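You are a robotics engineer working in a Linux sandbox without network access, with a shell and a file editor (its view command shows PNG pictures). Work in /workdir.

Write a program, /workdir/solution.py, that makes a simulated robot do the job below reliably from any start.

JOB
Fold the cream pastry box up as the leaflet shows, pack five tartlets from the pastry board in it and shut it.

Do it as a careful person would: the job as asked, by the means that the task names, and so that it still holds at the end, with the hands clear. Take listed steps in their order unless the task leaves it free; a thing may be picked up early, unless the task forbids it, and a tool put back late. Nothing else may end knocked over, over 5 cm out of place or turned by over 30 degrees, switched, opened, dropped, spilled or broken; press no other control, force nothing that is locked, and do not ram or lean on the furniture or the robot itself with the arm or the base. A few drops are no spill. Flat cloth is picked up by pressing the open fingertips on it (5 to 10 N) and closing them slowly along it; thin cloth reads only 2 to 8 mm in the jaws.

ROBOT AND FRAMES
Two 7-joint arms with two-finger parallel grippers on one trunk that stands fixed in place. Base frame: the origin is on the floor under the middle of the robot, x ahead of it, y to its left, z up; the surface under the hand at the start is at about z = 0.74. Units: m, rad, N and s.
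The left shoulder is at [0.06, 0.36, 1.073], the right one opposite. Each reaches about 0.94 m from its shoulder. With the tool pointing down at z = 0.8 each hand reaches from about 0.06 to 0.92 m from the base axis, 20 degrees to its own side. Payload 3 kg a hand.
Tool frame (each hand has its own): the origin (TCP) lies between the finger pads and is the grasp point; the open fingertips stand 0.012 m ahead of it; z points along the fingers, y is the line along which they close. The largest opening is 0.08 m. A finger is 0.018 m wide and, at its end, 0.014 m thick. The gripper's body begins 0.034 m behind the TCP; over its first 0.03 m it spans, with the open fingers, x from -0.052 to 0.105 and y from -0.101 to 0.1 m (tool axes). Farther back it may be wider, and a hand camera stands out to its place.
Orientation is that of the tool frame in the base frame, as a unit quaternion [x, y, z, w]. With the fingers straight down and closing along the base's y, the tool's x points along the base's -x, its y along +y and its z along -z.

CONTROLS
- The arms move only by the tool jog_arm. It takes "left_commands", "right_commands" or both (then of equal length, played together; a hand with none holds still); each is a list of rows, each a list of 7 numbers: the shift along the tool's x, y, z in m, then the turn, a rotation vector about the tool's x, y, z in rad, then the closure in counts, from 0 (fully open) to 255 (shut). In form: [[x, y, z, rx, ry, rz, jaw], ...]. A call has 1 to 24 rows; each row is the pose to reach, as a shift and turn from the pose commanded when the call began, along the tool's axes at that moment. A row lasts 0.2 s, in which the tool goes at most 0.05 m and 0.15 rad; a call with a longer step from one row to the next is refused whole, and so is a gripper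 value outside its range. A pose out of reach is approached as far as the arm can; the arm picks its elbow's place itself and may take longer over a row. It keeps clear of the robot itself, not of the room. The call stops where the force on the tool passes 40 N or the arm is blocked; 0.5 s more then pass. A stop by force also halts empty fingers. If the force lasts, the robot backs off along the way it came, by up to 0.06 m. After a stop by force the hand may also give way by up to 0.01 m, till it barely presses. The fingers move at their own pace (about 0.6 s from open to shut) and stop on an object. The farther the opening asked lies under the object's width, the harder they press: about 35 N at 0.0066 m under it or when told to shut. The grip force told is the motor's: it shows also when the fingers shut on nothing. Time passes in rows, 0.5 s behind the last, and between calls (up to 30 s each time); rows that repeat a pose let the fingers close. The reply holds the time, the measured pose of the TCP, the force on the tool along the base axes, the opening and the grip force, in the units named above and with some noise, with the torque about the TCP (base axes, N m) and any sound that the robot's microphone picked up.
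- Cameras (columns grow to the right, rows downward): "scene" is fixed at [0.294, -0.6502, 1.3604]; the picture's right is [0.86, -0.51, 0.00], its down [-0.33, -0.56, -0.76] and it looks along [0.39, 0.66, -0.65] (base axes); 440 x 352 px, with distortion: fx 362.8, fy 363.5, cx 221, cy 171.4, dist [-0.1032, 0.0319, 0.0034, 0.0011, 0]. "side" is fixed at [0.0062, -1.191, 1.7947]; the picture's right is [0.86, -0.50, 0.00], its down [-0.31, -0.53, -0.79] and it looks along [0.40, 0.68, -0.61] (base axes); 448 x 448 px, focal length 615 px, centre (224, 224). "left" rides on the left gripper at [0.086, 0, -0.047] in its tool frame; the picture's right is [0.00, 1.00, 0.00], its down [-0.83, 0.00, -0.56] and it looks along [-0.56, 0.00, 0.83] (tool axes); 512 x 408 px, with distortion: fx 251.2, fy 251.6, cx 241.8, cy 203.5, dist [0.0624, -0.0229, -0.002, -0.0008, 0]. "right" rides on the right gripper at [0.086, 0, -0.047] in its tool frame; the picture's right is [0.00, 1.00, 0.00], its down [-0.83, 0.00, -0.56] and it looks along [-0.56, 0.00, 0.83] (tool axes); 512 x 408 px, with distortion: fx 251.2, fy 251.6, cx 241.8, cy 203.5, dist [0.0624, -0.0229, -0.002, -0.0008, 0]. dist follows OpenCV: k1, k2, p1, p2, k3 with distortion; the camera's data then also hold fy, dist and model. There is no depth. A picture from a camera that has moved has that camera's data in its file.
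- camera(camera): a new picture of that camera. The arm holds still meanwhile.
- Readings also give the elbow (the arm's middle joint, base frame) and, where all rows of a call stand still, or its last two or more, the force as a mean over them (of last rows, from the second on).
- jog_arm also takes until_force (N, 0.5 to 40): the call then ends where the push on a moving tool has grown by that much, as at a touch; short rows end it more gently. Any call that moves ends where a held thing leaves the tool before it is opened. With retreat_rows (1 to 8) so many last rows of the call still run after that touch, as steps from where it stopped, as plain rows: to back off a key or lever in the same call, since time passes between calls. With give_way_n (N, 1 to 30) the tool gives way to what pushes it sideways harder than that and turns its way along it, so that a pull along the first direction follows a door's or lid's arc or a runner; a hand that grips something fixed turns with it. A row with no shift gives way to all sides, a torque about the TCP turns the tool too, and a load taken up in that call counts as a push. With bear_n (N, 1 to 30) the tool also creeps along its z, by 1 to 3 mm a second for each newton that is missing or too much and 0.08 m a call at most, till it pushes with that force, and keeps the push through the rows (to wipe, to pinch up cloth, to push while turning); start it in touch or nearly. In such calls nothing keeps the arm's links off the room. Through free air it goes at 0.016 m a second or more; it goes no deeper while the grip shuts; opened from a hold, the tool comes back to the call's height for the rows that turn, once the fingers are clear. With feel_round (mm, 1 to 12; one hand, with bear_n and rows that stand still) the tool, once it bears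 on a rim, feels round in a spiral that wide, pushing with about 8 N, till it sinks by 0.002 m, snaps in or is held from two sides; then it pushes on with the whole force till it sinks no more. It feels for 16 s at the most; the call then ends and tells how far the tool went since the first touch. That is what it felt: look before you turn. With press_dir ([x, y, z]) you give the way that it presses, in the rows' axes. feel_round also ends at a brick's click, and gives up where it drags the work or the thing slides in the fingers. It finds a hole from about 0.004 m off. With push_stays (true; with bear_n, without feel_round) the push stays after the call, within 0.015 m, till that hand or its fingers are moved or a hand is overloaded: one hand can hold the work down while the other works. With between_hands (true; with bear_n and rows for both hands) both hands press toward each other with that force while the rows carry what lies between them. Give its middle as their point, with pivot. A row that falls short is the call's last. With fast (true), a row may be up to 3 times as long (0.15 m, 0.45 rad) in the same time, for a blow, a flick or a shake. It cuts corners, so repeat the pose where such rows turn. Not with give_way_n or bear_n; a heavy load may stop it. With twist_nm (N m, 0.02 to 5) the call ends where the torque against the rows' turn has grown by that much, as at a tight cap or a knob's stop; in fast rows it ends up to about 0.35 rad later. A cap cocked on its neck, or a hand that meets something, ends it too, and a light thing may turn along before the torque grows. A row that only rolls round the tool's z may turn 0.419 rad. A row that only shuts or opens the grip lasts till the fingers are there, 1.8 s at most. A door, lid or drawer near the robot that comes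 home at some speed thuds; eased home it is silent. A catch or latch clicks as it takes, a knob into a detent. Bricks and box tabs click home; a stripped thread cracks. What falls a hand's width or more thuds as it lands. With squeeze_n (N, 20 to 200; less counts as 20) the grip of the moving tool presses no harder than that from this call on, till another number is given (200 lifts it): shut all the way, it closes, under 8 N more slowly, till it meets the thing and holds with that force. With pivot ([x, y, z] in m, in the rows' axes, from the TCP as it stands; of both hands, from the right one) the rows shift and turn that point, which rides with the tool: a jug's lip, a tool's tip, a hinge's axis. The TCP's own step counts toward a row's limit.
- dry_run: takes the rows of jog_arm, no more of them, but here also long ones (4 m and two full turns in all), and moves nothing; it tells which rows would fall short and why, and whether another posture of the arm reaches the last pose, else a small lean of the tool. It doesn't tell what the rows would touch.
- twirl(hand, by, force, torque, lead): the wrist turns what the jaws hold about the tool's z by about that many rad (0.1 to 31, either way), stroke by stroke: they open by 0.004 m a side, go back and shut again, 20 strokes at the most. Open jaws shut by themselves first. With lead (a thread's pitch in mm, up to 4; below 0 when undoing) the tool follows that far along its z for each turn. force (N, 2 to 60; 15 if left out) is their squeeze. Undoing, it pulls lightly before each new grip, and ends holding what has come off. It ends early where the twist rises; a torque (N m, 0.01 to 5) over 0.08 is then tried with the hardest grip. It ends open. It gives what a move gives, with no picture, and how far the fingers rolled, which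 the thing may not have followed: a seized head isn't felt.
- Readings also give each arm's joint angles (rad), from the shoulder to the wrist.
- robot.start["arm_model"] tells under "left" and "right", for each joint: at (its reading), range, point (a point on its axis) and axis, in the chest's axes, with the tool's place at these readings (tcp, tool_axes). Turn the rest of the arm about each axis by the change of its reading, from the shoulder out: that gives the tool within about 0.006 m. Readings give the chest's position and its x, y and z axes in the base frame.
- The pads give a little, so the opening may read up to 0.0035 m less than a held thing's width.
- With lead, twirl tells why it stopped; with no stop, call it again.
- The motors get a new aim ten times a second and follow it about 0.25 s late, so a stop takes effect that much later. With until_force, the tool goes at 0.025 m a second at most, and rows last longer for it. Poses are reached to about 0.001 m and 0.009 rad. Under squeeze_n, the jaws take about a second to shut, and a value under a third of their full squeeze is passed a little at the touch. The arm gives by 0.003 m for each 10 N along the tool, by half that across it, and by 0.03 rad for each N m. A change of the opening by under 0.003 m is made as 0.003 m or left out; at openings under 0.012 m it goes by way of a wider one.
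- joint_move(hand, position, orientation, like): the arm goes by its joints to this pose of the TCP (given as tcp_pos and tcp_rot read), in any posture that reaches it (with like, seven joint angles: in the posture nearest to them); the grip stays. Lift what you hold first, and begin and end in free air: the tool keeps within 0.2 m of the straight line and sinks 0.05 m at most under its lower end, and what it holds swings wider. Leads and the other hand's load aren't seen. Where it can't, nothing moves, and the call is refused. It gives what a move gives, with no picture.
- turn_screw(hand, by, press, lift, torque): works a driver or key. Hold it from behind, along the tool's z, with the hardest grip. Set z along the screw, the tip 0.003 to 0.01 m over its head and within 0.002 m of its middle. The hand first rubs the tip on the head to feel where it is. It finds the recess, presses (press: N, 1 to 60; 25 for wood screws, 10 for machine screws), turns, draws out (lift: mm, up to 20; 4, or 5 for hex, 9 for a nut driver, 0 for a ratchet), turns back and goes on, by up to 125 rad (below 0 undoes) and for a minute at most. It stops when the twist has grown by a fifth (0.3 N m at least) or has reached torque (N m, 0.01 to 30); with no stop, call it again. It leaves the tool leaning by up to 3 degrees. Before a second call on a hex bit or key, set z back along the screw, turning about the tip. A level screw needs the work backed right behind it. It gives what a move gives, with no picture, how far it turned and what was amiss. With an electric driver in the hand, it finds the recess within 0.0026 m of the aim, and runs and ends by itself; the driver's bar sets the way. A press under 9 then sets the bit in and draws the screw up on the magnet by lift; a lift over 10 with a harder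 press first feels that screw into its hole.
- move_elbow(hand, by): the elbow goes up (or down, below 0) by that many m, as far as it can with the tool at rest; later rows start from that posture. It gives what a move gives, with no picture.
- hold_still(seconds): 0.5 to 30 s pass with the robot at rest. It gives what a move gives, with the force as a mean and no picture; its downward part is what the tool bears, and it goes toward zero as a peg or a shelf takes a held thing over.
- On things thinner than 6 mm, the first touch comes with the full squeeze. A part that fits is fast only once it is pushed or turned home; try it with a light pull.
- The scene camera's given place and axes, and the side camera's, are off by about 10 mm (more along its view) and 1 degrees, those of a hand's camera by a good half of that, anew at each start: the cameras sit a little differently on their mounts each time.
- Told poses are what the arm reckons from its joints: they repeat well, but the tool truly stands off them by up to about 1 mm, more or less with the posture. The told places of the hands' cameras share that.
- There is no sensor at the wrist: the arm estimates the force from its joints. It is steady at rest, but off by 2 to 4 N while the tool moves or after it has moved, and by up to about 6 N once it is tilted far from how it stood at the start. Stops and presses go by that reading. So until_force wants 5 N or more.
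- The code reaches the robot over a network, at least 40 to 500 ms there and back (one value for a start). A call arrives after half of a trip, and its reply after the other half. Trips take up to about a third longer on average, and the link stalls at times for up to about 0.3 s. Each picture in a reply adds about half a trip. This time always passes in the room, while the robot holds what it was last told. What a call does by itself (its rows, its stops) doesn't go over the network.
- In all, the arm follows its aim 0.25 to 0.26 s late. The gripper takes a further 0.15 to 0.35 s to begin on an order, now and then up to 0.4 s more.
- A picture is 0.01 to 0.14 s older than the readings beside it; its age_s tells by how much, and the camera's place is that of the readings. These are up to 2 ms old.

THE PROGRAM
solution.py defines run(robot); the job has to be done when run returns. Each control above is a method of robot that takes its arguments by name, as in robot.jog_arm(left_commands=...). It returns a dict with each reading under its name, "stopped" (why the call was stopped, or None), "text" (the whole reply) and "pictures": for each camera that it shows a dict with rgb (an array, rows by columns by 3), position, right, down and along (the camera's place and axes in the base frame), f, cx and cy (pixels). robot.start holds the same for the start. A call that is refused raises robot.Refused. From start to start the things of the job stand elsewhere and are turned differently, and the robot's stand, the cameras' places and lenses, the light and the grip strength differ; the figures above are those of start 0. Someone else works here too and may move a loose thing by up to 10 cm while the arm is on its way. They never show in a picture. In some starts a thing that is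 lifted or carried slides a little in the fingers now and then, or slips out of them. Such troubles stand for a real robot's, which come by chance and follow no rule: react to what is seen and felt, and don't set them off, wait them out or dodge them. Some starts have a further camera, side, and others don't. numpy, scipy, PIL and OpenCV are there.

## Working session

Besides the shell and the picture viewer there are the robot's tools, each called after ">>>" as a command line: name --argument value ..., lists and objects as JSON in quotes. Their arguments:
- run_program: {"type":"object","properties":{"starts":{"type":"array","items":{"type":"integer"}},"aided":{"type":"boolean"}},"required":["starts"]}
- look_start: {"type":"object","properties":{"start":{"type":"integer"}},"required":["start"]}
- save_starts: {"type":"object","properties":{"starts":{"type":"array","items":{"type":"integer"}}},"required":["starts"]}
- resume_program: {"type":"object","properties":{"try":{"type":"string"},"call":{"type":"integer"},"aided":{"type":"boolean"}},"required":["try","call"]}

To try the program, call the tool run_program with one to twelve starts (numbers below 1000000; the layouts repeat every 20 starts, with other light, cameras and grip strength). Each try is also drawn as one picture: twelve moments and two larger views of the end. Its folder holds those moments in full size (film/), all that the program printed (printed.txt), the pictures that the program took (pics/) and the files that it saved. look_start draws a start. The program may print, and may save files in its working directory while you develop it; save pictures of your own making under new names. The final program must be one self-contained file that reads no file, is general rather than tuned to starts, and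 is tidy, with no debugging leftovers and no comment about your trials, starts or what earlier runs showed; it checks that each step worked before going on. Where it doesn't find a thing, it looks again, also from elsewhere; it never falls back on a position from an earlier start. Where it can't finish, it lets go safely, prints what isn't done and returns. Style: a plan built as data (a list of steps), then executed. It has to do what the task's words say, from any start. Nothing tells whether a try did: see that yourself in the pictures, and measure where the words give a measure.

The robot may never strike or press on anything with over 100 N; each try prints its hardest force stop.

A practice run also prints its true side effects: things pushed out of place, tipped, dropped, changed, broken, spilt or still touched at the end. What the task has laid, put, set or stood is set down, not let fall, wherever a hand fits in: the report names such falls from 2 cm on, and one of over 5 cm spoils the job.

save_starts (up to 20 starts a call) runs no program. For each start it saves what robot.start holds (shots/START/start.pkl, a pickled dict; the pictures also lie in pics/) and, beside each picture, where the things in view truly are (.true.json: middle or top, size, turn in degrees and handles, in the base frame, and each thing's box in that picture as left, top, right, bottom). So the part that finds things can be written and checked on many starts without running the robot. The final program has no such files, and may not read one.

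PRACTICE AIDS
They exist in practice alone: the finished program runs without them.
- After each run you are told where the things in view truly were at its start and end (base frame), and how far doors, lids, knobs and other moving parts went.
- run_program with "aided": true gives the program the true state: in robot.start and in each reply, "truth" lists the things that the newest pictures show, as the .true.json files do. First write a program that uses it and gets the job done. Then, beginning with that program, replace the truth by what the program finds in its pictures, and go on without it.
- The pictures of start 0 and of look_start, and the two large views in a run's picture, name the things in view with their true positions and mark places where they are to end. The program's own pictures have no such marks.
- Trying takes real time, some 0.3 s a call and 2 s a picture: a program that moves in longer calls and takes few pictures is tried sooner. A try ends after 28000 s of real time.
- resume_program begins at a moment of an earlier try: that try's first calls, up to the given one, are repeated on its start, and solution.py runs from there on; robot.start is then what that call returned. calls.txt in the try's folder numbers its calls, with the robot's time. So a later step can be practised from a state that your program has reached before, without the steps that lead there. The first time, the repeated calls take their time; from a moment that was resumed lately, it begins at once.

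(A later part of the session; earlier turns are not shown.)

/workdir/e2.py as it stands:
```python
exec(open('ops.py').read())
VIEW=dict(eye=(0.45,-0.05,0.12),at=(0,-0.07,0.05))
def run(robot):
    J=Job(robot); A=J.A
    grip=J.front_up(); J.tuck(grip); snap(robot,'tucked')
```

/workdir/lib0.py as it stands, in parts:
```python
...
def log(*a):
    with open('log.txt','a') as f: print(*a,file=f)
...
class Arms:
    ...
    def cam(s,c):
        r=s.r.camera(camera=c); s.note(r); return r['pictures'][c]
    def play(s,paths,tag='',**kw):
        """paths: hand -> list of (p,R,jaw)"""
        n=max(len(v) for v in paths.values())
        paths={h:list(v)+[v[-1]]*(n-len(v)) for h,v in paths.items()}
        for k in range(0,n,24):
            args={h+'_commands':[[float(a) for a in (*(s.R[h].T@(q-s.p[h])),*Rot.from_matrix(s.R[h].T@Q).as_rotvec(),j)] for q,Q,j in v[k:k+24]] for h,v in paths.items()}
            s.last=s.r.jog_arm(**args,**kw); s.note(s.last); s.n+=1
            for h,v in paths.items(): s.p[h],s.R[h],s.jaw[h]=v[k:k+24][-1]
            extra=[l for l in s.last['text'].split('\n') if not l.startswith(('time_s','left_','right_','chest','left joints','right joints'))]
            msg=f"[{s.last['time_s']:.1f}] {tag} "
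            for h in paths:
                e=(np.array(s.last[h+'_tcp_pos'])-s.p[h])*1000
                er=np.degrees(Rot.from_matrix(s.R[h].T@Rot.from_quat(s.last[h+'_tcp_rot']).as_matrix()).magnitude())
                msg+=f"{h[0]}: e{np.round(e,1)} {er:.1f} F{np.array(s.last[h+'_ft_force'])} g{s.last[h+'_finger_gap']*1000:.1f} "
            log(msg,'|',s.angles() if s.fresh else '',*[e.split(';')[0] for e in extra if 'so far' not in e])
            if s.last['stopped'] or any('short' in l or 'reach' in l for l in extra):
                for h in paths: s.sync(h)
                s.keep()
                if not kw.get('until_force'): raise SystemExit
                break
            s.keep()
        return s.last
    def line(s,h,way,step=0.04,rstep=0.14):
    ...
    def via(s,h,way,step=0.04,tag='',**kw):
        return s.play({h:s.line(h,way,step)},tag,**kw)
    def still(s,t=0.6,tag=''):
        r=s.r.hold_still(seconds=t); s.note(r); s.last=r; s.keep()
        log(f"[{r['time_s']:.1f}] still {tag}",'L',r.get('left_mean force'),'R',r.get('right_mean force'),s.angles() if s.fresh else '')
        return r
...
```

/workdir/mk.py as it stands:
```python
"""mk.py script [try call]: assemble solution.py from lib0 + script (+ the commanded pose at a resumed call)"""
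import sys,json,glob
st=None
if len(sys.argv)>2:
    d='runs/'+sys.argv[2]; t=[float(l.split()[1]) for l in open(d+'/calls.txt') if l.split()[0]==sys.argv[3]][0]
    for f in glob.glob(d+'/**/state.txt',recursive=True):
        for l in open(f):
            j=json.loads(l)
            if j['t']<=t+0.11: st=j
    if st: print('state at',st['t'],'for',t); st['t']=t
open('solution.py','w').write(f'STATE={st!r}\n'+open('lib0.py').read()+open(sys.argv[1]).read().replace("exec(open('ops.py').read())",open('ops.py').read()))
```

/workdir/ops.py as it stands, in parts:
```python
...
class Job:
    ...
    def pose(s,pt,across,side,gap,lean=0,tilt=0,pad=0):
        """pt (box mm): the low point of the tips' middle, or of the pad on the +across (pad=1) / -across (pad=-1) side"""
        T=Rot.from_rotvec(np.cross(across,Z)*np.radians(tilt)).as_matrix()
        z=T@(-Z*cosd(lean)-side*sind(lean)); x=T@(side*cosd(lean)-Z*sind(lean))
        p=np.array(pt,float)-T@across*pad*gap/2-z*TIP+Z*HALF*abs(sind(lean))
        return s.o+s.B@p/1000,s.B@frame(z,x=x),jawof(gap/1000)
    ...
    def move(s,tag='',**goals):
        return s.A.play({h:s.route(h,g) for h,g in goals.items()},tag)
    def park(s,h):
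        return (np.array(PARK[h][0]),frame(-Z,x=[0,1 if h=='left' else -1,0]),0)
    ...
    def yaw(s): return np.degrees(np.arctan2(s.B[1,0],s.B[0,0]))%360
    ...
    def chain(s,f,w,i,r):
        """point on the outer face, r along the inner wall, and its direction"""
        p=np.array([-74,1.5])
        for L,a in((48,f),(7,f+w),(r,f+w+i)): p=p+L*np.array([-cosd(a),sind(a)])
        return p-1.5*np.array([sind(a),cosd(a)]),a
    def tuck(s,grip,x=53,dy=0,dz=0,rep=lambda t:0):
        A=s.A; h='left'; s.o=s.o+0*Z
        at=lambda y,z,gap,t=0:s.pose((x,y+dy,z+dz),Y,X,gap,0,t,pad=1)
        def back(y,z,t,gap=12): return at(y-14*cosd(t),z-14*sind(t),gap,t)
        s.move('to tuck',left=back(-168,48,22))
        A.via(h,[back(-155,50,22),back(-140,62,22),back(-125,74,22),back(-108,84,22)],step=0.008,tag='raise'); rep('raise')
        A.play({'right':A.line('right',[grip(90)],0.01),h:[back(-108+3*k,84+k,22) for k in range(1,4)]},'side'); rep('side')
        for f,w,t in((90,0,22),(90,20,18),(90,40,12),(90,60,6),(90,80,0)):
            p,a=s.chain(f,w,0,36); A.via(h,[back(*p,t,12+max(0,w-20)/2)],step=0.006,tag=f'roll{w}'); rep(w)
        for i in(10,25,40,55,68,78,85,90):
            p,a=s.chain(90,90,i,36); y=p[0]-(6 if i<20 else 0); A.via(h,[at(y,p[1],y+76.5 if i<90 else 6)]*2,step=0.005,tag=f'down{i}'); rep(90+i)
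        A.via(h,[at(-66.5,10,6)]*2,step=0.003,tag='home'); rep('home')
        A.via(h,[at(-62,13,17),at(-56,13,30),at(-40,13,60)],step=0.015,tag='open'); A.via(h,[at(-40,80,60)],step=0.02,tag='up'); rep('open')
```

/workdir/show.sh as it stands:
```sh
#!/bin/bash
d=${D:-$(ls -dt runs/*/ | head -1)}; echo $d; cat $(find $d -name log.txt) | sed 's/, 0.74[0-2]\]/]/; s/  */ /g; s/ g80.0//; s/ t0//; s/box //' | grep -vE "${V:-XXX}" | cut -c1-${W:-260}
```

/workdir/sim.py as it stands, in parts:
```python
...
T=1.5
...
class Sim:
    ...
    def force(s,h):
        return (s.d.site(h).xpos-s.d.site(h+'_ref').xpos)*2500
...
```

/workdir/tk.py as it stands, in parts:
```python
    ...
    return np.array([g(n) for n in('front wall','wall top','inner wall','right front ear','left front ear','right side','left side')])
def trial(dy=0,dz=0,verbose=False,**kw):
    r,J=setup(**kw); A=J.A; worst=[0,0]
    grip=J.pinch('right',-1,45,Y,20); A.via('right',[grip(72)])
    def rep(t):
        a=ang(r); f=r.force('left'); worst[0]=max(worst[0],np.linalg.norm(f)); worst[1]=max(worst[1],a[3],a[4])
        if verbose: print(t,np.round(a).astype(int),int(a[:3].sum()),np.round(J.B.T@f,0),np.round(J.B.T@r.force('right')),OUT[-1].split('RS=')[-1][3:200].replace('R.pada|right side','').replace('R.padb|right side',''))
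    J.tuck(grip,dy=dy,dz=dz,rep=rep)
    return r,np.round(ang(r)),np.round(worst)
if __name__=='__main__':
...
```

```bash
cd /workdir; python3 mk.py e2.py 027_start0 75
```

```text
state at 193.3 for 193.3
```

>>> resume_program --try "027_start0" --call 75 --aided true

```text
start 0: the program ran to its end; ended at 240 s after 25 calls; force stops 0; side effects: tart box front is still touched; tart box inner is still touched; tart box left side is still touched; picture: runs/040_start0/film.png
truly, at the start (base frame, m): cream pastry box middle [0.665, -0.058, 0.741], turned 169.0 degrees; tartlet middle [0.637, 0.191, 0.761], turned -83.0 degrees; cream pastry box inside top [0.665, -0.059, 0.743], turned 169.0 degrees; tartlet middle [0.717, 0.164, 0.761], turned -58.0 degrees; tartlet middle [0.557, 0.217, 0.761], turned -108.0 degrees; tartlet middle [0.702, 0.253, 0.761], turned -8.0 degrees; tartlet middle [0.622, 0.28, 0.761], turned -33.0 degrees; cream pastry box back wall middle [0.646, -0.154, 0.741], turned to -0.0 degrees (shut 90.0, open 0.0); cream pastry box right back ear middle [0.528, -0.131, 0.741], turned to 0.0 degrees (shut 90.0, open 0.0); cream pastry box right lid wing middle [0.52, -0.228, 0.741], turned to 0.0 degrees (shut 90.0, open 0.0); cream pastry box lid middle [0.629, -0.246, 0.741], turned to 0.0 degrees (shut 90.0, open 0.0); cream pastry box right side middle [0.546, -0.035, 0.741], turned to 0.0 degrees (shut 90.0, open 0.0); cream pastry box lid flap middle [0.612, -0.333, 0.741], turned to 0.0 degrees (shut 90.0, open 0.0); cream pastry box left back ear middle [0.765, -0.176, 0.741], turned to 0.0 degrees (shut 90.0, open 0.0); cream pastry box left lid wing middle [0.736, -0.269, 0.741], turned to 0.0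 degrees (shut 90.0, open 0.0); cream pastry box left side middle [0.783, -0.081, 0.741], turned to 0.0 degrees (shut 90.0, open 0.0)
truly, at the end (base frame, m): cream pastry box middle [0.525, -0.133, 0.742], turned -177.0 degrees; cream pastry box inside top [0.525, -0.135, 0.743], turned -177.0 degrees; tartlet middle [0.717, 0.164, 0.761], turned -58.0 degrees; tartlet middle [0.702, 0.253, 0.761], turned -8.0 degrees; tartlet middle [0.622, 0.28, 0.761], turned -33.0 degrees; cream pastry box right front ear middle [0.455, -0.066, 0.765], turned to 89.8 degrees (shut 90.0, open 0.0); cream pastry box left back ear middle [0.598, -0.205, 0.766], turned to 80.4 degrees (shut 90.0, open 0.0); cream pastry box inner wall middle [0.523, -0.078, 0.768], turned to 52.0 degrees (shut 90.0, open 0.0); cream pastry box front wall middle [0.522, -0.06, 0.766], turned to 90.4 degrees (shut 90.0, open 0.0); cream pastry box left side middle [0.621, -0.129, 0.766], turned to 90.2 degrees (shut 90.0, open 0.0); cream pastry box wall top middle [0.522, -0.063, 0.789], turned to 97.2 degrees (shut 90.0, open 0.0); cream pastry box right side middle [0.429, -0.138, 0.766], turned to 90.4 degrees (shut 90.0, open 0.0); cream pastry box back wall middle [0.529, -0.232, 0.742], turned to -0.0 degrees (shut 90.0, open 0.0); cream pastry box left front ear middle [0.589, -0.06, 0.766], turned to 89.8 degrees (shut 90.0, open 0.0); cream pastry box right back ear middle [0.459, -0.21, 0.765], turned to 84.4 degrees (shut 90.0, open 0.0); cream pastry box left lid wing middle [0.644, -0.322, 0.742], turned to 0.1 degrees (shut 90.0, open 0.0)
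truly, parts that move: cream pastry box back wall turns from 90 (shut) to 0 (open) degrees: -0 at the start, -0.3 to 0.3 on the way, -0 at the end; cream pastry box right back ear turns from 90 (shut) to 0 (open) degrees: 0 at the start, 0 to 84.7 on the way, 84.4 at the end; cream pastry box right lid wing turns from 90 (shut) to 0 (open) degrees: 0 at the start, 0 to 0 on the way, 0 at the end; cream pastry box lid turns from 90 (shut) to 0 (open) degrees: 0 at the start, 0 to 0.2 on the way, 0 at the end; cream pastry box right side turns from 90 (shut) to 0 (open) degrees: 0 at the start, 0 to 90.4 on the way, 90.4 at the end; cream pastry box lid flap turns from 90 (shut) to 0 (open) degrees: 0 at the start, 0 to 0 on the way, 0 at the end; cream pastry box left back ear turns from 90 (shut) to 0 (open) degrees: 0 at the start, 0 to 80.4 on the way, 80.4 at the end; cream pastry box left lid wing turns from 90 (shut) to 0 (open) degrees: 0 at the start, 0 to 0.1 on the way, 0.1 at the end
```

```bash
cd /workdir; ./show.sh | sed 's/[LR]BE=[0-9]* //g'
```

```text
runs/040_start0/
state restored
[195.7] to pinch r: e[-0.7 -0.1 0.8] 0.6 F[-0.3 0.4 0.8] g44.1 | [0.528, -0.203] -177.0 LFE=76 LS=78 RFE=68 RS=79
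[196.9] down r: e[-0.8 0.1 1.7] 0.6 F[0.6 1.2 0.6] g44.1 | [0.528, -0.203] -177.0 LFE=76 LS=78 RFE=68 RS=79
[198.9] pinch r: e[-0.8 0. 1.2] 0.5 F[0.7 2.1 1.6] g2.9 | [0.527, -0.203] -177.0 LFE=76 LS=78 RFE=68 RS=79
[202.4] tip up r: e[-1. 0.2 1. ] 0.3 F[-0.9 0.6 0.8] g2.9 l: e[ 1. -0.1 0.3] 0.3 F[-1.6 0.1 -1.1] g12.2 | [0.524, -0.203, 0.769] -178.0 t13 LFE=76 LS=77 RFE=68 RS=79
[204.3] under l: e[0.2 0.7 0.1] 0.2 F[-1.6 6.5 -1. ] g12.2 | [0.524, -0.204, 0.769] -177.0 t13 LFE=76 LS=77 RFE=68 RS=79
[206.6] lower r: e[-0.9 -2. 1.5] 0.6 F[-1.8 -3.1 1.6] g2.9 l: e[ 1. 2.2 -0.2] 0.3 F[-0.9 5.7 2.1] g11.9 | [0.526, -0.206] -177.0 FW=14 IW=9 LFE=76 LS=74 RFE=68 RS=79 WT=10
[208.0] wall up l: e[1.4 1.2 0.2] 0.2 F[-1.6 2.7 -0.6] g11.9 | [0.526, -0.205] -177.0 FW=29 IW=10 LFE=76 LS=74 RFE=68 RS=79 WT=11
[209.4] wall up l: e[ 1.1 0.9 -0.6] 0.1 F[-0.3 1.1 -0.6] g12.2 | [0.527, -0.203] -177.0 FW=57 IW=7 LFE=78 LS=74 RFE=78 RS=74 WT=8
[210.7] wall up l: e[0.9 0.6 0.5] 0.2 F[-0.5 1.8 1.1] g12.2 | [0.527, -0.203] -177.0 FW=80 IW=6 LFE=86 LS=74 RFE=86 RS=74 WT=7
[214.3] still L [-0.26, 1.83, 1.0] R [-1.35, -0.35, 1.39] [0.527, -0.203] -177.0 FW=81 IW=6 LFE=86 LS=74 RFE=86 RS=74 WT=6
[217.3] release l: e[0.3 0.3 0.4] 0.2 F[-1.6 0.5 -0.7] g12.2 | [0.527, -0.203] -178.0 FW=43 IW=1 LFE=76 LS=74 RFE=79 RS=74 WT=1
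[219.2] shift r: e[-0.7 0.5 0.5] 0.4 F[-0.2 1.2 -0.6] g2.9 l: e[-0.1 -0.6 -0. ] 0.3 F[-2.3 0. 0. ] g12.2 | [0.524, -0.132] -178.0 FW=42 IW=1 LFE=76 LS=74 RFE=79 WT=1
[222.8] to tuck l: e[ 0.3 -0.5 -0.2] 0.2 F[-2.4 0.8 1.8] g12.2 | [0.524, -0.133] -178.0 FW=42 IW=1 LFE=76 LS=74 RFE=79 RS=74 WT=1
[225.6] raise l: e[ 0.5 -0.6 -0.3] 0.2 F[-0.9 3.6 -0.7] g11.9 | [0.524, -0.134, 0.743] -177.0 FW=66 IW=2 LFE=81 LS=74 RFE=81 RS=74 WT=2
[227.0] side r: e[-0.4 -0.5 1.2] 0.4 F[-1.8 0.4 0.6] g2.9 l: e[ 0.6 -0.3 0.1] 0.3 F[0.3 2. 1.3] g11.9 | [0.525, -0.133] -177.0 FW=72 IW=2 LFE=89 LS=90 RFE=84 RS=74 WT=3
[228.6] roll0 l: e[1.3 0.2 0.3] 0.3 F[-1.7 3.5 -0.6] g11.9 | [0.525, -0.134, 0.743] -177.0 t1 FW=86 IW=3 LFE=89 LS=91 RFE=88 RS=74 WT=4
[229.9] roll20 l: e[ 0.6 0.7 -0.2] 0.1 F[-1.7 4.2 0.1] g11.6 | [0.525, -0.135] -177.0 FW=91 IW=7 LFE=90 LS=90 RFE=92 RS=74 WT=9
[231.4] roll40 l: e[ 0.2 -0.3 1.3] 0.1 F[-2.7 2.9 2.8] g21.2 | [0.525, -0.137] -176.0 FW=91 IW=13 LFE=92 LS=91 RFE=95 RS=74 WT=21
[232.4] roll60 l: e[ 0.7 -1.2 1.8] 0.2 F[-2.3 3.7 5.9] g32.2 | [0.525, -0.136] -176.0 FW=91 IW=14 LFE=92 LS=91 RFE=102 RS=76 WT=42
[233.5] roll80 l: e[ 1.6 -1.2 3. ] 0.5 F[-1.3 3.2 6.1] g41.8 | [0.524, -0.135] -177.0 FW=91 IW=13 LFE=90 LS=90 RFE=104 RS=83 WT=63
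[235.1] down10 l: e[ 1.5 -0.4 3.2] 0.5 F[1.2 3.1 4.1] g38.6 | [0.525, -0.135] -177.0 FW=91 IW=11 LFE=90 LS=90 RFE=97 RS=89 WT=86
[236.3] down25 l: e[ 2. -1.4 3.2] 0.4 F[0.1 1.6 2.9] g42.6 | [0.525, -0.135] -177.0 FW=91 IW=11 LFE=90 LS=90 RFE=93 RS=90 WT=97
[237.6] down40 l: e[ 2.1 -1.9 3.9] 0.5 F[-0.1 1.5 5.2] g38.6 | [0.524, -0.134] -177.0 FW=91 IW=23 LFE=90 LS=90 RFE=91 RS=90 WT=98
[238.8] down55 l: e[ 2.1 -1.6 3.8] 0.6 F[0.1 2.7 8.6] g31.0 | [0.525, -0.133] -177.0 FW=90 IW=40 LFE=90 LS=90 RFE=90 RS=90 WT=98
[240.4] down68 l: e[ 2.2 -2.4 5.6] 0.4 F[ 0.5 -0.8 0.3] g25.5 | [0.525, -0.133] -177.0 FW=90 IW=52 LFE=90 LS=90 RFE=90 RS=90 WT=97 stopped in row 3 (left hand): the held thing left the tool
```

View /workdir/runs/040_start0/film.png

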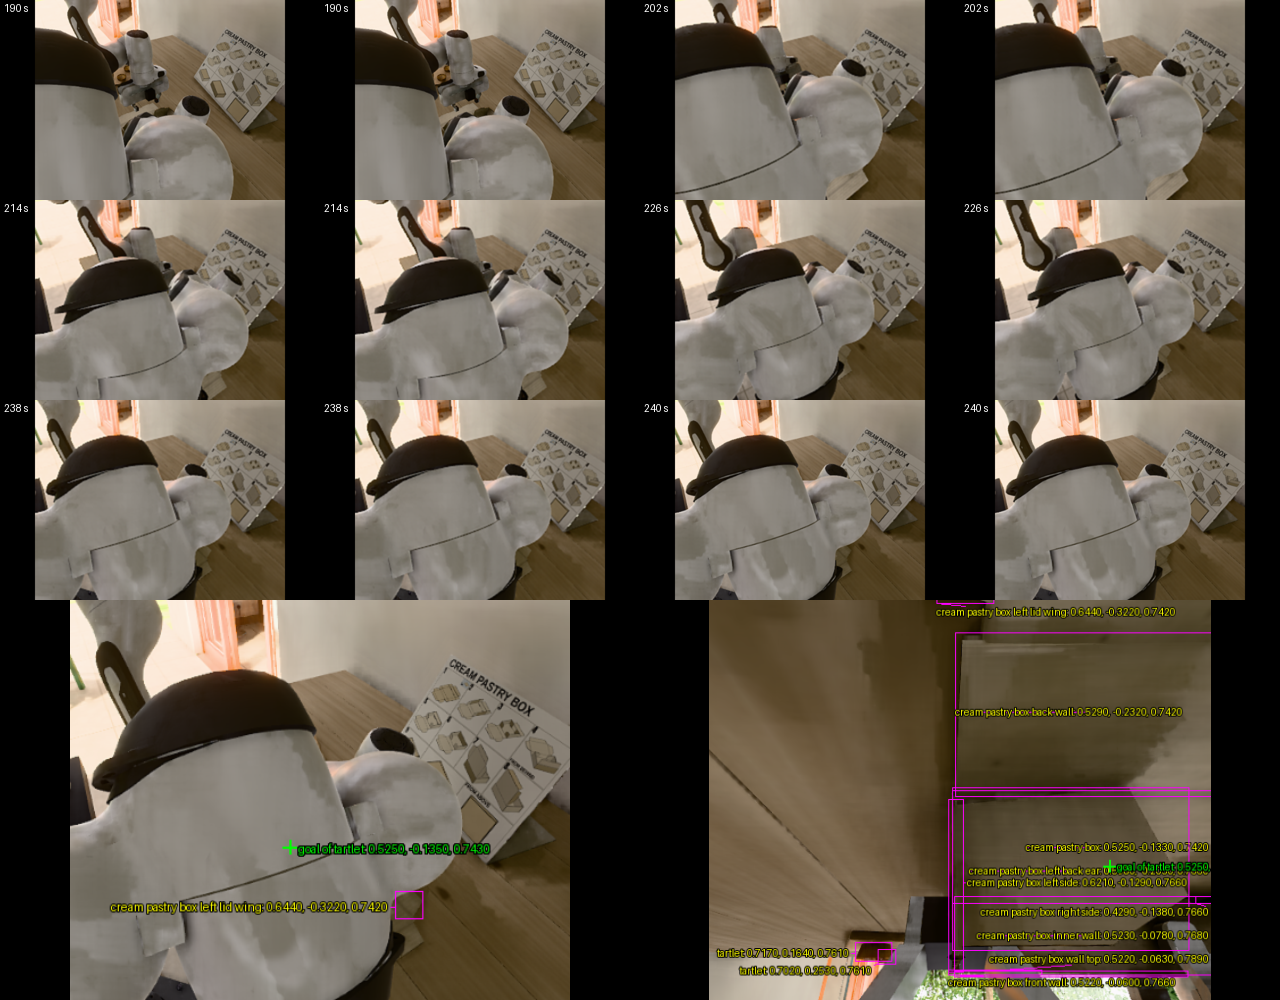

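```bash
cd /workdir; tail -8 runs/040_start0/calls.txt; ls runs/040_start0 runs/040_start0/film
```

```text
93 231.4 s jog_arm
94 232.4 s jog_arm
95 233.5 s jog_arm
96 235.1 s jog_arm
97 236.3 s jog_arm
98 237.6 s jog_arm
99 238.8 s jog_arm
100 240.4 s jog_arm
runs/040_start0:
calls.txt
film
film.png
log.txt
printed.txt
solution.py
state.txt

runs/040_start0/film:
00_190s.png
01_190s.png
02_202s.png
03_202s.png
04_214s.png
05_214s.png
06_226s.png
07_226s.png
08_238s.png
09_238s.png
10_240s.png
11_240s.png
```

```bash
cd /workdir
cat > x.py <<'E'
exec(open('ops.py').read())
def run(robot):
    s=Job(robot); A=s.A; h='left'; x=53
    at=lambda y,z,gap,t=0:s.pose((x,y,z),Y,X,gap,0,t,pad=1)
    log('o',s.o,s.yaw())
    def go(g,tag,n=1):
        p0=A.p[h].copy(); path=A.line(h,[g]*n,0.005)
        try: A.play({h:path},tag)
        except SystemExit:
            log(A.last['text'][:300].replace('\n',';'))
            log('path',[np.round((p-np.array(A.last['left_tcp_pos']))*1000,1).tolist() for p in [p0]+[w[0] for w in path]])
            A.p[h],A.R[h],A.jaw[h]=path[-1]
    for i in(68,78,85):
        p,a=s.chain(90,90,i,36); go(at(p[0],p[1]-3,p[0]+76),f'down{i}',2)
    go(at(-65.5,10,10),'shut',2)
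    go(at(-67,10,7),'shut',2)
    go(at(-68.5,10,4),'shut',2)
    go(at(-70.5,10,0),'shut',3)
    go(at(-70.5,6,0),'push',3)
    go(at(-55.5,8,30),'open',4)
    go(at(-55.5,80,30),'up')
    A.still(2)
E
python3 mk.py x.py 040_start0 99
```

```text
state at 238.8 for 238.8
```

>>> resume_program --try "040_start0" --call 99 --aided true

```text
start 0: the program ran to its end; ended at 257 s after 11 calls; force stops 0; side effects: tart box left side is still touched; picture: runs/041_start0/film.png
truly, at the start (base frame, m): cream pastry box middle [0.665, -0.058, 0.741], turned 169.0 degrees; tartlet middle [0.637, 0.191, 0.761], turned -83.0 degrees; cream pastry box inside top [0.665, -0.059, 0.743], turned 169.0 degrees; tartlet middle [0.717, 0.164, 0.761], turned -58.0 degrees; tartlet middle [0.557, 0.217, 0.761], turned -108.0 degrees; tartlet middle [0.702, 0.253, 0.761], turned -8.0 degrees; tartlet middle [0.622, 0.28, 0.761], turned -33.0 degrees; cream pastry box back wall middle [0.646, -0.154, 0.741], turned to -0.0 degrees (shut 90.0, open 0.0); cream pastry box right back ear middle [0.528, -0.131, 0.741], turned to 0.0 degrees (shut 90.0, open 0.0); cream pastry box right lid wing middle [0.52, -0.228, 0.741], turned to 0.0 degrees (shut 90.0, open 0.0); cream pastry box lid middle [0.629, -0.246, 0.741], turned to 0.0 degrees (shut 90.0, open 0.0); cream pastry box right side middle [0.546, -0.035, 0.741], turned to 0.0 degrees (shut 90.0, open 0.0); cream pastry box lid flap middle [0.612, -0.333, 0.741], turned to 0.0 degrees (shut 90.0, open 0.0); cream pastry box left back ear middle [0.765, -0.176, 0.741], turned to 0.0 degrees (shut 90.0, open 0.0); cream pastry box left lid wing middle [0.736, -0.269, 0.741], turned to 0.0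 degrees (shut 90.0, open 0.0); cream pastry box left side middle [0.783, -0.081, 0.741], turned to 0.0 degrees (shut 90.0, open 0.0)
truly, at the end (base frame, m): cream pastry box middle [0.525, -0.135, 0.742], turned -177.0 degrees; cream pastry box inside top [0.525, -0.136, 0.743], turned -177.0 degrees; tartlet middle [0.717, 0.164, 0.761], turned -58.0 degrees; tartlet middle [0.702, 0.253, 0.761], turned -8.0 degrees; tartlet middle [0.622, 0.28, 0.761], turned -33.0 degrees; cream pastry box left back ear middle [0.599, -0.206, 0.765], turned to 80.4 degrees (shut 90.0, open 0.0); cream pastry box left side middle [0.622, -0.13, 0.766], turned to 90.1 degrees (shut 90.0, open 0.0); cream pastry box inner wall middle [0.521, -0.055, 0.794], turned to 52.9 degrees (shut 90.0, open 0.0); cream pastry box right front ear middle [0.45, -0.063, 0.769], turned to 80.9 degrees (shut 90.0, open 0.0); cream pastry box wall top middle [0.52, -0.032, 0.783], turned to 55.1 degrees (shut 90.0, open 0.0); cream pastry box front wall middle [0.521, -0.046, 0.761], turned to 51.9 degrees (shut 90.0, open 0.0); cream pastry box right side middle [0.425, -0.139, 0.765], turned to 81.7 degrees (shut 90.0, open 0.0); cream pastry box back wall middle [0.53, -0.233, 0.742], turned to -0.0 degrees (shut 90.0, open 0.0); cream pastry box left front ear middle [0.589, -0.06, 0.766], turned to 87.5 degrees (shut 90.0, open 0.0); cream pastry box left lid wing middle [0.645, -0.323, 0.742], turned to 0.1 degrees (shut 90.0, open 0.0); cream pastry box right back ear middle [0.456, -0.211, 0.769], turned to 84.4 degrees (shut 90.0, open 0.0)
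truly, parts that move: cream pastry box back wall turns from 90 (shut) to 0 (open) degrees: -0 at the start, -0.3 to 0.3 on the way, -0 at the end; cream pastry box right back ear turns from 90 (shut) to 0 (open) degrees: 0 at the start, 0 to 84.7 on the way, 84.4 at the end; cream pastry box right lid wing turns from 90 (shut) to 0 (open) degrees: 0 at the start, 0 to 0 on the way, 0 at the end; cream pastry box lid turns from 90 (shut) to 0 (open) degrees: 0 at the start, 0 to 0.2 on the way, 0 at the end; cream pastry box right side turns from 90 (shut) to 0 (open) degrees: 0 at the start, 0 to 90.4 on the way, 81.7 at the end; cream pastry box lid flap turns from 90 (shut) to 0 (open) degrees: 0 at the start, 0 to 0 on the way, 0 at the end; cream pastry box left back ear turns from 90 (shut) to 0 (open) degrees: 0 at the start, 0 to 80.4 on the way, 80.4 at the end; cream pastry box left lid wing turns from 90 (shut) to 0 (open) degrees: 0 at the start, 0 to 0.1 on the way, 0.1 at the end
```

```bash
cd /workdir; W=420 ./show.sh | sed 's/[LR]BE=[0-9]* //g'
```

```text
runs/041_start0/
state restored
o [ 0.52456306 -0.13318826 0.74 ] 182.64105691449413
[240.5] down68 l: e[ 2.8 -1.5 5.6] 0.5 F[0.6 0.6 1.2] g22.3 | [0.525, -0.135] -177.0 FW=90 IW=58 LFE=90 LS=90 RFE=90 RS=90 WT=98 stopped in row 3 (left hand): the held thing left the tool
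time_s: 240.5;left_tcp_pos: [0.4715, -0.0731, 0.7713];left_tcp_rot: [-0.024, 1.0, -0.001, 0.004];left_ft_force: [0.6, 0.6, 1.2];left_torque: [-0.05, -0.02, -0.07];left_finger_gap: 0.0223;left_gripper_force: 5.5;left_joint angles: [0.686, 0.642, 0.119, 2.011, -0.159, 0.492, 0.967];left_elbow: [0.2511
path [[-1.9, -1.4, 1.6], [-2.3, 0.0, -2.0], [-2.8, 1.5, -5.6], [-2.8, 1.5, -5.6]]
[242.0] down78 l: e[ 3.2 -2.4 8. ] 0.7 F[-0.4 -1.5 4.3] g20.9 | [0.525, -0.134] -177.0 FW=89 IW=62 LFE=90 LS=90 RFE=90 RS=90 WT=96
[243.7] down85 l: e[ 3.4 -3.1 9. ] 1.4 F[-0.9 -0.9 6.8] g18.0 | [0.525, -0.134] -177.0 FW=89 IW=79 LFE=90 LS=90 RFE=90 RS=89 WT=85
[244.8] shut l: e[ 3.3 -3.9 9.8] 1.3 F[-0.8 1. 10.3] g15.9 | [0.525, -0.134] -177.0 FW=90 IW=88 LFE=90 LS=90 RFE=90 RS=89 WT=78
[245.8] shut l: e[ 3.1 -3.6 9.9] 1.3 F[-0.5 0.6 9.4] g15.4 | [0.525, -0.134] -177.0 FW=90 IW=91 LFE=90 LS=90 RFE=90 RS=89 WT=76
[246.8] shut l: e[ 3.1 -3.5 9.9] 1.3 F[-0.9 1.1 9.3] g15.1 | [0.525, -0.134] -177.0 FW=90 IW=92 LFE=90 LS=90 RFE=90 RS=89 WT=75
[248.1] shut l: e[ 3.1 -3.4 9.9] 1.2 F[-0.8 1.1 9.3] g14.8 | [0.525, -0.134] -177.0 FW=90 IW=94 LFE=90 LS=90 RFE=90 RS=89 WT=74
[249.3] push l: e[ 3.1 -3.2 13.9] 1.0 F[-5.1 4. 18.1] g14.2 | [0.525, -0.134] -177.0 FW=90 IW=97 LFE=90 LS=90 RFE=90 RS=89 WT=73
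[250.8] open l: e[ 3. -2.1 6. ] 0.5 F[ 1.1 -2. 0.3] g30.2 | [0.525, -0.133] -178.0 FW=88 IW=84 LFE=90 LS=90 RFE=89 RS=88 WT=76
[254.4] up l: e[ 2.4 -1.2 5.4] 0.5 F[-0.5 2.2 -0.3] g29.9 | [0.525, -0.135] -177.0 FW=52 IW=53 LFE=87 LS=90 RFE=81 RS=82 WT=55
[257.0] still L [-0.26, 2.24, -0.37] R [-1.38, 1.55, 0.47] [0.525, -0.135] -177.0 FW=52 IW=53 LFE=88 LS=90 RFE=81 RS=82 WT=55
```

```bash
cd /workdir
python3 - <<'E'
s=open('lib0.py').read()
s=s.replace("""                if not kw.get('until_force'): raise SystemExit
""","""                if 'left the tool' in (s.last['stopped'] or '') and depth<4: return s.play({h:s.line(h,[v[-1]]*2,0.005) for h,v in paths.items()},tag+'+',depth+1,**kw)
                if not kw.get('until_force'): raise SystemExit
""").replace("def play(s,paths,tag='',**kw):","def play(s,paths,tag='',depth=0,**kw):")
open('lib0.py','w').write(s)
s=open('ops.py').read()
i=s.index("        for i in(10,25,40,55,68,78,85,90):")
s=s[:i]+'''        for i in(10,25,40,55):
            p,a=s.chain(90,90,i,36); y=p[0]-(6 if i<20 else 0); A.via(h,[at(y,p[1],y+76.5)]*2,step=0.005,tag=f'down{i}'); rep(90+i)
    def squeeze(s,x=53,dy=0,dz=0,rep=lambda t:0,way=((-49,12,27),(-52,8,24),(-57,8,19),(-62,9,13),(-66,10,8),(-70.5,10,0),(-70.5,10,0),(-66.5,9,8),(-65.5,8,10),(-64,8,13),(-56,10,29))):
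        A=s.A; h='left'
        at=lambda y,z,gap,t=0:s.pose((x,y+dy,z+dz),Y,X,gap,0,t,pad=1)
        for w in way: A.via(h,[at(*w)]*2,step=0.004,tag=f'squeeze{w}'); rep(w)
        A.via(h,[at(-56,80,29)],step=0.02,tag='up'); rep('up')
'''
open('ops.py','w').write(s)
s=open('tk.py').read()
s=s.replace("    J.tuck(grip,dy=dy,dz=dz,rep=rep)\n","    v=verbose; verbose=False; J.tuck(grip,dy=dy,dz=dz,rep=rep); verbose=v; J.squeeze(dy=dy,dz=dz,rep=rep,**({'way':way} if way else {}))\n").replace("verbose=False,**kw","verbose=False,way=None,**kw").replace("R.pada|right side","R.pada|left side").replace("R.padb|right side","R.padb|left side").replace("np.round(J.B.T@r.force('right')),","round(r.d.joint('left_a').qpos[0]*2000,1),")
open('tk.py','w').write(s)
E
cat > x.py <<'E'
r,a,w=trial(verbose=True); print(a,w)
E
python3 tk.py x.py
```

```text
(-49, 12, 27) [88 93 63 90 90 90 90] 243 [-0.  3.  7.] 27.6 WT=93 { 35,  34, L.padb|inner wall 7}
(-52, 8, 24) [88 93 68 90 90 90 90] 248 [-1.  3.  6.] 24.7 WT=93 { 35,  34, L.pada|front wall 2, L.padb|inner wall 6}
(-57, 8, 19) [88 91 74 90 90 90 90] 252 [-1.  3.  4.] 21.3 WT=91 { 36,  34, L.pada|front wall 5, L.padb|inner wall 8}
(-62, 9, 13) [88 83 87 90 90 89 90] 258 [-2.  2.  2.] 17.1 WT=83 { 35,  34, L.pada|front wall 13, L.padb|inner wall 14}
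(-66, 10, 8) [ 89  78 100  90  90  89  90] 266 [-1.  0.  1.] 11.5 WT=78 { 35,  34, L.pada|front wall 15, L.padb|inner wall 14}
(-70.5, 10, 0) [ 89  79 102  90  90  89  90] 270 [-1. -0.  0.] 8.9 WT=79 { 35,  34, L.pada|front wall 36, L.padb|inner wall 36}
(-70.5, 10, 0) [ 89  81 100  90  90  89  90] 270 [-1.  0.  0.] 9.0 WT=81 { 35,  34, L.pada|front wall 35, L.padb|inner wall 36}
(-66.5, 9, 8) [89 85 96 90 90 89 90] 269 [-1.  0.  1.] 9.8 WT=85 { 35,  34, L.pada|front wall 17, L.padb|inner wall 16}
(-65.5, 8, 10) [89 85 94 90 90 90 90] 268 [-1.  1.  2.] 10.6 WT=85 { 35,  34, L.pada|front wall 1, L.padb|inner wall 2}
(-64, 8, 13) [89 85 94 90 90 90 90] 268 [-0.  0.  0.] 13.0 WT=85 { 35,  34}
(-56, 10, 29) [89 85 94 90 90 90 90] 268 [-0. -0.  0.] 29.0 WT=85 { 35,  34}
up [89 85 94 90 90 90 90] 268 [-0. -0. -0.] 29.0 WT=85 { 35,  34}
[89. 85. 94. 90. 90. 90. 90.] [ 13. 100.]
```

```bash
cd /workdir; cat > x.py <<'E'
exec(open('ops.py').read())
def run(robot):
    s=Job(robot); A=s.A
    s.squeeze()
    at=lambda g,r:s.pose((-96.5,45,1.5+r),-X,Y,g,20,0)
    A.via('right',[at(30,27)]*3+[at(30,80)],step=0.02,tag='let go')
    s.move(left=s.park('left'),right=s.park('right')); A.still(3); A.cam('scene')
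E
python3 mk.py x.py 040_start0 99
```

```text
state at 238.8 for 238.8
```

>>> resume_program --try "040_start0" --call 99 --aided true

```text
start 0: the program ran to its end; ended at 267 s after 18 calls; force stops 0; side effects: none; picture: runs/042_start0/film.png
truly, at the start (base frame, m): cream pastry box middle [0.665, -0.058, 0.741], turned 169.0 degrees; tartlet middle [0.637, 0.191, 0.761], turned -83.0 degrees; cream pastry box inside top [0.665, -0.059, 0.743], turned 169.0 degrees; tartlet middle [0.717, 0.164, 0.761], turned -58.0 degrees; tartlet middle [0.557, 0.217, 0.761], turned -108.0 degrees; tartlet middle [0.702, 0.253, 0.761], turned -8.0 degrees; tartlet middle [0.622, 0.28, 0.761], turned -33.0 degrees; cream pastry box back wall middle [0.646, -0.154, 0.741], turned to -0.0 degrees (shut 90.0, open 0.0); cream pastry box right back ear middle [0.528, -0.131, 0.741], turned to 0.0 degrees (shut 90.0, open 0.0); cream pastry box right lid wing middle [0.52, -0.228, 0.741], turned to 0.0 degrees (shut 90.0, open 0.0); cream pastry box lid middle [0.629, -0.246, 0.741], turned to 0.0 degrees (shut 90.0, open 0.0); cream pastry box right side middle [0.546, -0.035, 0.741], turned to 0.0 degrees (shut 90.0, open 0.0); cream pastry box lid flap middle [0.612, -0.333, 0.741], turned to 0.0 degrees (shut 90.0, open 0.0); cream pastry box left back ear middle [0.765, -0.176, 0.741], turned to 0.0 degrees (shut 90.0, open 0.0); cream pastry box left lid wing middle [0.736, -0.269, 0.741], turned to 0.0 degrees (shut 90.0, open 0.0); cream pastry box left side middle [0.783, -0.081, 0.741], turned to 0.0 degrees (shut 90.0, open 0.0)
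truly, at the end (base frame, m): cream pastry box middle [0.525, -0.134, 0.742], turned -177.0 degrees; tartlet middle [0.637, 0.191, 0.761], turned -83.0 degrees; cream pastry box inside top [0.525, -0.136, 0.743], turned -177.0 degrees; tartlet middle [0.717, 0.164, 0.761], turned -58.0 degrees; tartlet middle [0.557, 0.217, 0.761], turned -108.0 degrees; tartlet middle [0.702, 0.253, 0.761], turned -8.0 degrees; cream pastry box wall top middle [0.521, -0.063, 0.79], turned to 78.3 degrees (shut 90.0, open 0.0); cream pastry box left front ear middle [0.588, -0.06, 0.765], turned to 89.6 degrees (shut 90.0, open 0.0); cream pastry box lid flap middle [0.539, -0.414, 0.742], turned to 0.0 degrees (shut 90.0, open 0.0); cream pastry box left lid wing middle [0.645, -0.323, 0.742], turned to 0.1 degrees (shut 90.0, open 0.0); cream pastry box front wall middle [0.521, -0.06, 0.766], turned to 89.5 degrees (shut 90.0, open 0.0); cream pastry box inner wall middle [0.521, -0.067, 0.767], turned to 100.7 degrees (shut 90.0, open 0.0); cream pastry box lid middle [0.534, -0.325, 0.741], turned to 0.0 degrees (shut 90.0, open 0.0); cream pastry box left side middle [0.621, -0.129, 0.766], turned to 90.2 degrees (shut 90.0, open 0.0); cream pastry box right front ear middle [0.453, -0.067, 0.766], turned to 89.6 degrees (shut 90.0, open 0.0); pastry board middle [0.65, 0.229, 0.746], turned -108.0 degrees
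truly, parts that move: cream pastry box back wall turns from 90 (shut) to 0 (open) degrees: -0 at the start, -0.1 to 0.1 on the way, -0 at the end; cream pastry box right back ear turns from 90 (shut) to 0 (open) degrees: 0 at the start, 0 to 0 on the way, 0 at the end; cream pastry box right lid wing turns from 90 (shut) to 0 (open) degrees: 0 at the start, 0 to 0.1 on the way, 0.1 at the end; cream pastry box lid turns from 90 (shut) to 0 (open) degrees: 0 at the start, 0 to 0.1 on the way, 0 at the end; cream pastry box right side turns from 90 (shut) to 0 (open) degrees: 0 at the start, 0 to 90.4 on the way, 88.6 at the end; cream pastry box lid flap turns from 90 (shut) to 0 (open) degrees: 0 at the start, 0 to 0 on the way, 0 at the end; cream pastry box left back ear turns from 90 (shut) to 0 (open) degrees: 0 at the start, 0 to 80.4 on the way, 80.3 at the end; cream pastry box left lid wing turns from 90 (shut) to 0 (open) degrees: 0 at the start, 0 to 0.1 on the way, 0.1 at the end
```

```bash
cd /workdir; W=320 ./show.sh | sed 's/[LR]BE=[0-9]* //g'
```

```text
runs/042_start0/
state restored
[240.5] squeeze(-49, 12, 27) l: e[ 2.5 -1. 5.2] 0.4 F[-0.7 0. 0.8] g26.1 | [0.525, -0.134] -177.0 FW=90 IW=54 LS=90 RFE=90 RS=90 WT=98 stopped in row 4 (left hand): the held thing left the tool
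[241.7] squeeze(-49, 12, 27)+ l: e[ 2.1 -0.6 3.4] 0.5 F[ 0.4 -1.9 4.3] g25.5 | [0.525, -0.134] -177.0 FW=90 IW=56 LS=90 RFE=90 RS=90 WT=98
[243.3] squeeze(-52, 8, 24) l: e[ 1.5 -1.9 6.4] 0.8 F[-1.7 2.4 2. ] g24.6 | [0.525, -0.135] -177.0 FW=89 IW=70 LS=90 RFE=90 RS=89 WT=88 stopped in row 3 (left hand): the held thing left the tool
[244.6] squeeze(-52, 8, 24)+ l: e[ 0.6 -0.2 1.8] 0.2 F[-0.4 0.4 6.3] g24.4 | [0.525, -0.133] -177.0 FW=89 IW=67 LS=90 RFE=90 RS=90 WT=93
[246.1] squeeze(-57, 8, 19) l: e[ 1.2 -0.6 1.7] 0.4 F[-0.1 0.1 3.8] g20.9 | [0.525, -0.133] -178.0 FW=89 IW=80 LS=90 RFE=90 RS=89 WT=84
[247.6] squeeze(-62, 9, 13) l: e[ 0.9 -0.4 0.9] 0.5 F[2.5 0.8 3.5] g15.4 | [0.525, -0.133] -178.0 FW=90 IW=98 LS=90 RFE=90 RS=88 WT=73
[249.2] squeeze(-66, 10, 8) l: e[0.5 0.2 0. ] 0.4 F[ 0.6 -0.3 2.1] g9.3 | [0.525, -0.134] -177.0 FW=90 IW=110 LS=90 RFE=90 RS=88 WT=70
[250.4] squeeze(-70.5, 10, 0) l: e[ 0.4 -0.1 -0.2] 0.4 F[-2.1 0.6 2.4] g9.3 | [0.525, -0.134] -177.0 FW=90 IW=108 LS=90 RFE=90 RS=88 WT=72
[251.4] squeeze(-70.5, 10, 0) l: e[ 0.4 -0.1 -0.2] 0.4 F[-1.7 0.4 2. ] g9.3 | [0.525, -0.134] -177.0 FW=90 IW=108 LS=90 RFE=90 RS=88 WT=72
[252.5] squeeze(-66.5, 9, 8) l: e[ 0.1 -0. 0.6] 0.5 F[-1.3 1.3 5.8] g9.3 | [0.524, -0.134] -177.0 FW=90 IW=106 LS=90 RFE=90 RS=88 WT=74
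[254.0] squeeze(-65.5, 8, 10) l: e[-0.1 0.1 -1.4] 0.5 F[0. 0.4 0.8] g10.1 | [0.525, -0.133] -177.0 FW=90 IW=102 LS=90 RFE=90 RS=89 WT=77
[255.1] squeeze(-64, 8, 13) l: e[ 0.7 0.7 -1.3] 0.5 F[-1.1 1.7 1.5] g13.3 | [0.525, -0.134] -177.0 FW=90 IW=101 LS=90 RFE=90 RS=89 WT=78
[256.1] squeeze(-56, 10, 29) l: e[ 0.6 1. -0.9] 0.5 F[ 0.3 1.3 -0.2] g29.3 | [0.525, -0.134] -177.0 FW=90 IW=101 LS=90 RFE=90 RS=89 WT=78
[257.5] up l: e[-0. -0. -0.8] 0.5 F[-0.2 -0.8 -0.5] g29.3 | [0.525, -0.134] -177.0 FW=90 IW=101 LS=90 RFE=90 RS=89 WT=78
[260.1] let go r: e[-0.8 -0.3 0.9] 0.3 F[-0.7 1.7 0.9] g29.9 | [0.525, -0.134] -177.0 FW=90 IW=101 LS=90 RFE=90 RS=89 WT=78
[263.6] l: e[ 0.6 -1.2 0. ] 0.8 F[-0.8 1.5 0.8] r: e[0. 0.3 0.5] 0.0 F[-0.1 0.2 -0.3] g80.0 | [0.525, -0.134] -177.0 FW=90 IW=101 LS=90 RFE=90 RS=89 WT=78
[267.2] still L [-0.78, 2.07, 0.84] R [-0.09, 0.29, -0.37] [0.525, -0.134] -177.0 FW=90 IW=101 LS=90 RFE=90 RS=89 WT=78
```

```bash
cd /workdir
tail -3 runs/042_start0/calls.txt
cat > x.py <<'E'
exec(open('ops.py').read())
def run(robot):
    s=Job(robot); A=s.A; h='left'
    at=lambda z:s.pose((0,-69,z),X,-Y,80,0)
    s.move(left=at(58))
    for z in(52,50,48,46,44,42):
        A.via(h,[at(z)],step=0.002,tag=f'press{z}'); log(A.last['text'].split('chest')[-1][60:].replace('\n',';')[:200])
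    A.via(h,[at(60),at(100)],step=0.01,tag='off')
    s.move(left=s.park('left')); A.still(1)
E
python3 mk.py x.py 042_start0 116
```

```text
115 263.6 s jog_arm
116 267.2 s hold_still
117 267.3 s camera
state at 267.2 for 267.2
```

>>> resume_program --try "042_start0" --call 116 --aided true

```text
start 0: the program ran to its end; ended at 281 s after 10 calls; force stops 0; side effects: none; picture: runs/043_start0/film.png
truly, at the start (base frame, m): cream pastry box middle [0.665, -0.058, 0.741], turned 169.0 degrees; tartlet middle [0.637, 0.191, 0.761], turned -83.0 degrees; cream pastry box inside top [0.665, -0.059, 0.743], turned 169.0 degrees; tartlet middle [0.717, 0.164, 0.761], turned -58.0 degrees; tartlet middle [0.557, 0.217, 0.761], turned -108.0 degrees; tartlet middle [0.702, 0.253, 0.761], turned -8.0 degrees; tartlet middle [0.622, 0.28, 0.761], turned -33.0 degrees; cream pastry box back wall middle [0.646, -0.154, 0.741], turned to -0.0 degrees (shut 90.0, open 0.0); cream pastry box right back ear middle [0.528, -0.131, 0.741], turned to 0.0 degrees (shut 90.0, open 0.0); cream pastry box right lid wing middle [0.52, -0.228, 0.741], turned to 0.0 degrees (shut 90.0, open 0.0); cream pastry box lid middle [0.629, -0.246, 0.741], turned to 0.0 degrees (shut 90.0, open 0.0); cream pastry box right side middle [0.546, -0.035, 0.741], turned to 0.0 degrees (shut 90.0, open 0.0); cream pastry box lid flap middle [0.612, -0.333, 0.741], turned to 0.0 degrees (shut 90.0, open 0.0); cream pastry box left back ear middle [0.765, -0.176, 0.741], turned to 0.0 degrees (shut 90.0, open 0.0); cream pastry box left lid wing middle [0.736, -0.269, 0.741], turned to 0.0 degrees (shut 90.0, open 0.0); cream pastry box left side middle [0.783,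 -0.081, 0.741], turned to 0.0 degrees (shut 90.0, open 0.0)
truly, at the end (base frame, m): cream pastry box middle [0.525, -0.134, 0.742], turned -177.0 degrees; tartlet middle [0.637, 0.191, 0.761], turned -83.0 degrees; cream pastry box inside top [0.525, -0.136, 0.743], turned -177.0 degrees; tartlet middle [0.717, 0.164, 0.761], turned -58.0 degrees; tartlet middle [0.557, 0.217, 0.761], turned -108.0 degrees; tartlet middle [0.702, 0.253, 0.761], turned -8.0 degrees; cream pastry box left front ear middle [0.589, -0.06, 0.766], turned to 89.6 degrees (shut 90.0, open 0.0); cream pastry box wall top middle [0.521, -0.063, 0.79], turned to 87.7 degrees (shut 90.0, open 0.0); cream pastry box lid flap middle [0.539, -0.413, 0.742], turned to 0.0 degrees (shut 90.0, open 0.0); cream pastry box left lid wing middle [0.645, -0.322, 0.742], turned to 0.1 degrees (shut 90.0, open 0.0); cream pastry box front wall middle [0.521, -0.06, 0.766], turned to 89.4 degrees (shut 90.0, open 0.0); cream pastry box inner wall middle [0.522, -0.067, 0.766], turned to 91.4 degrees (shut 90.0, open 0.0); cream pastry box lid middle [0.534, -0.325, 0.742], turned to 0.0 degrees (shut 90.0, open 0.0); cream pastry box left side middle [0.621, -0.129, 0.766], turned to 89.9 degrees (shut 90.0, open 0.0); pastry board middle [0.65, 0.229, 0.746], turned -108.0 degrees; cream pastry box right front ear middle [0.454, -0.067, 0.766], turned to 89.6 degrees (shut 90.0, open 0.0)
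truly, parts that move: cream pastry box back wall turns from 90 (shut) to 0 (open) degrees: -0 at the start, -0.1 to 0.1 on the way, -0 at the end; cream pastry box right back ear turns from 90 (shut) to 0 (open) degrees: 0 at the start, 0 to 0 on the way, 0 at the end; cream pastry box right lid wing turns from 90 (shut) to 0 (open) degrees: 0 at the start, 0 to 0.1 on the way, 0.1 at the end; cream pastry box lid turns from 90 (shut) to 0 (open) degrees: 0 at the start, 0 to 0.1 on the way, 0 at the end; cream pastry box right side turns from 90 (shut) to 0 (open) degrees: 0 at the start, 0 to 90.4 on the way, 89.1 at the end; cream pastry box lid flap turns from 90 (shut) to 0 (open) degrees: 0 at the start, 0 to 0 on the way, 0 at the end; cream pastry box left back ear turns from 90 (shut) to 0 (open) degrees: 0 at the start, 0 to 80.4 on the way, 80.3 at the end; cream pastry box left lid wing turns from 90 (shut) to 0 (open) degrees: 0 at the start, 0 to 0.1 on the way, 0.1 at the end
```

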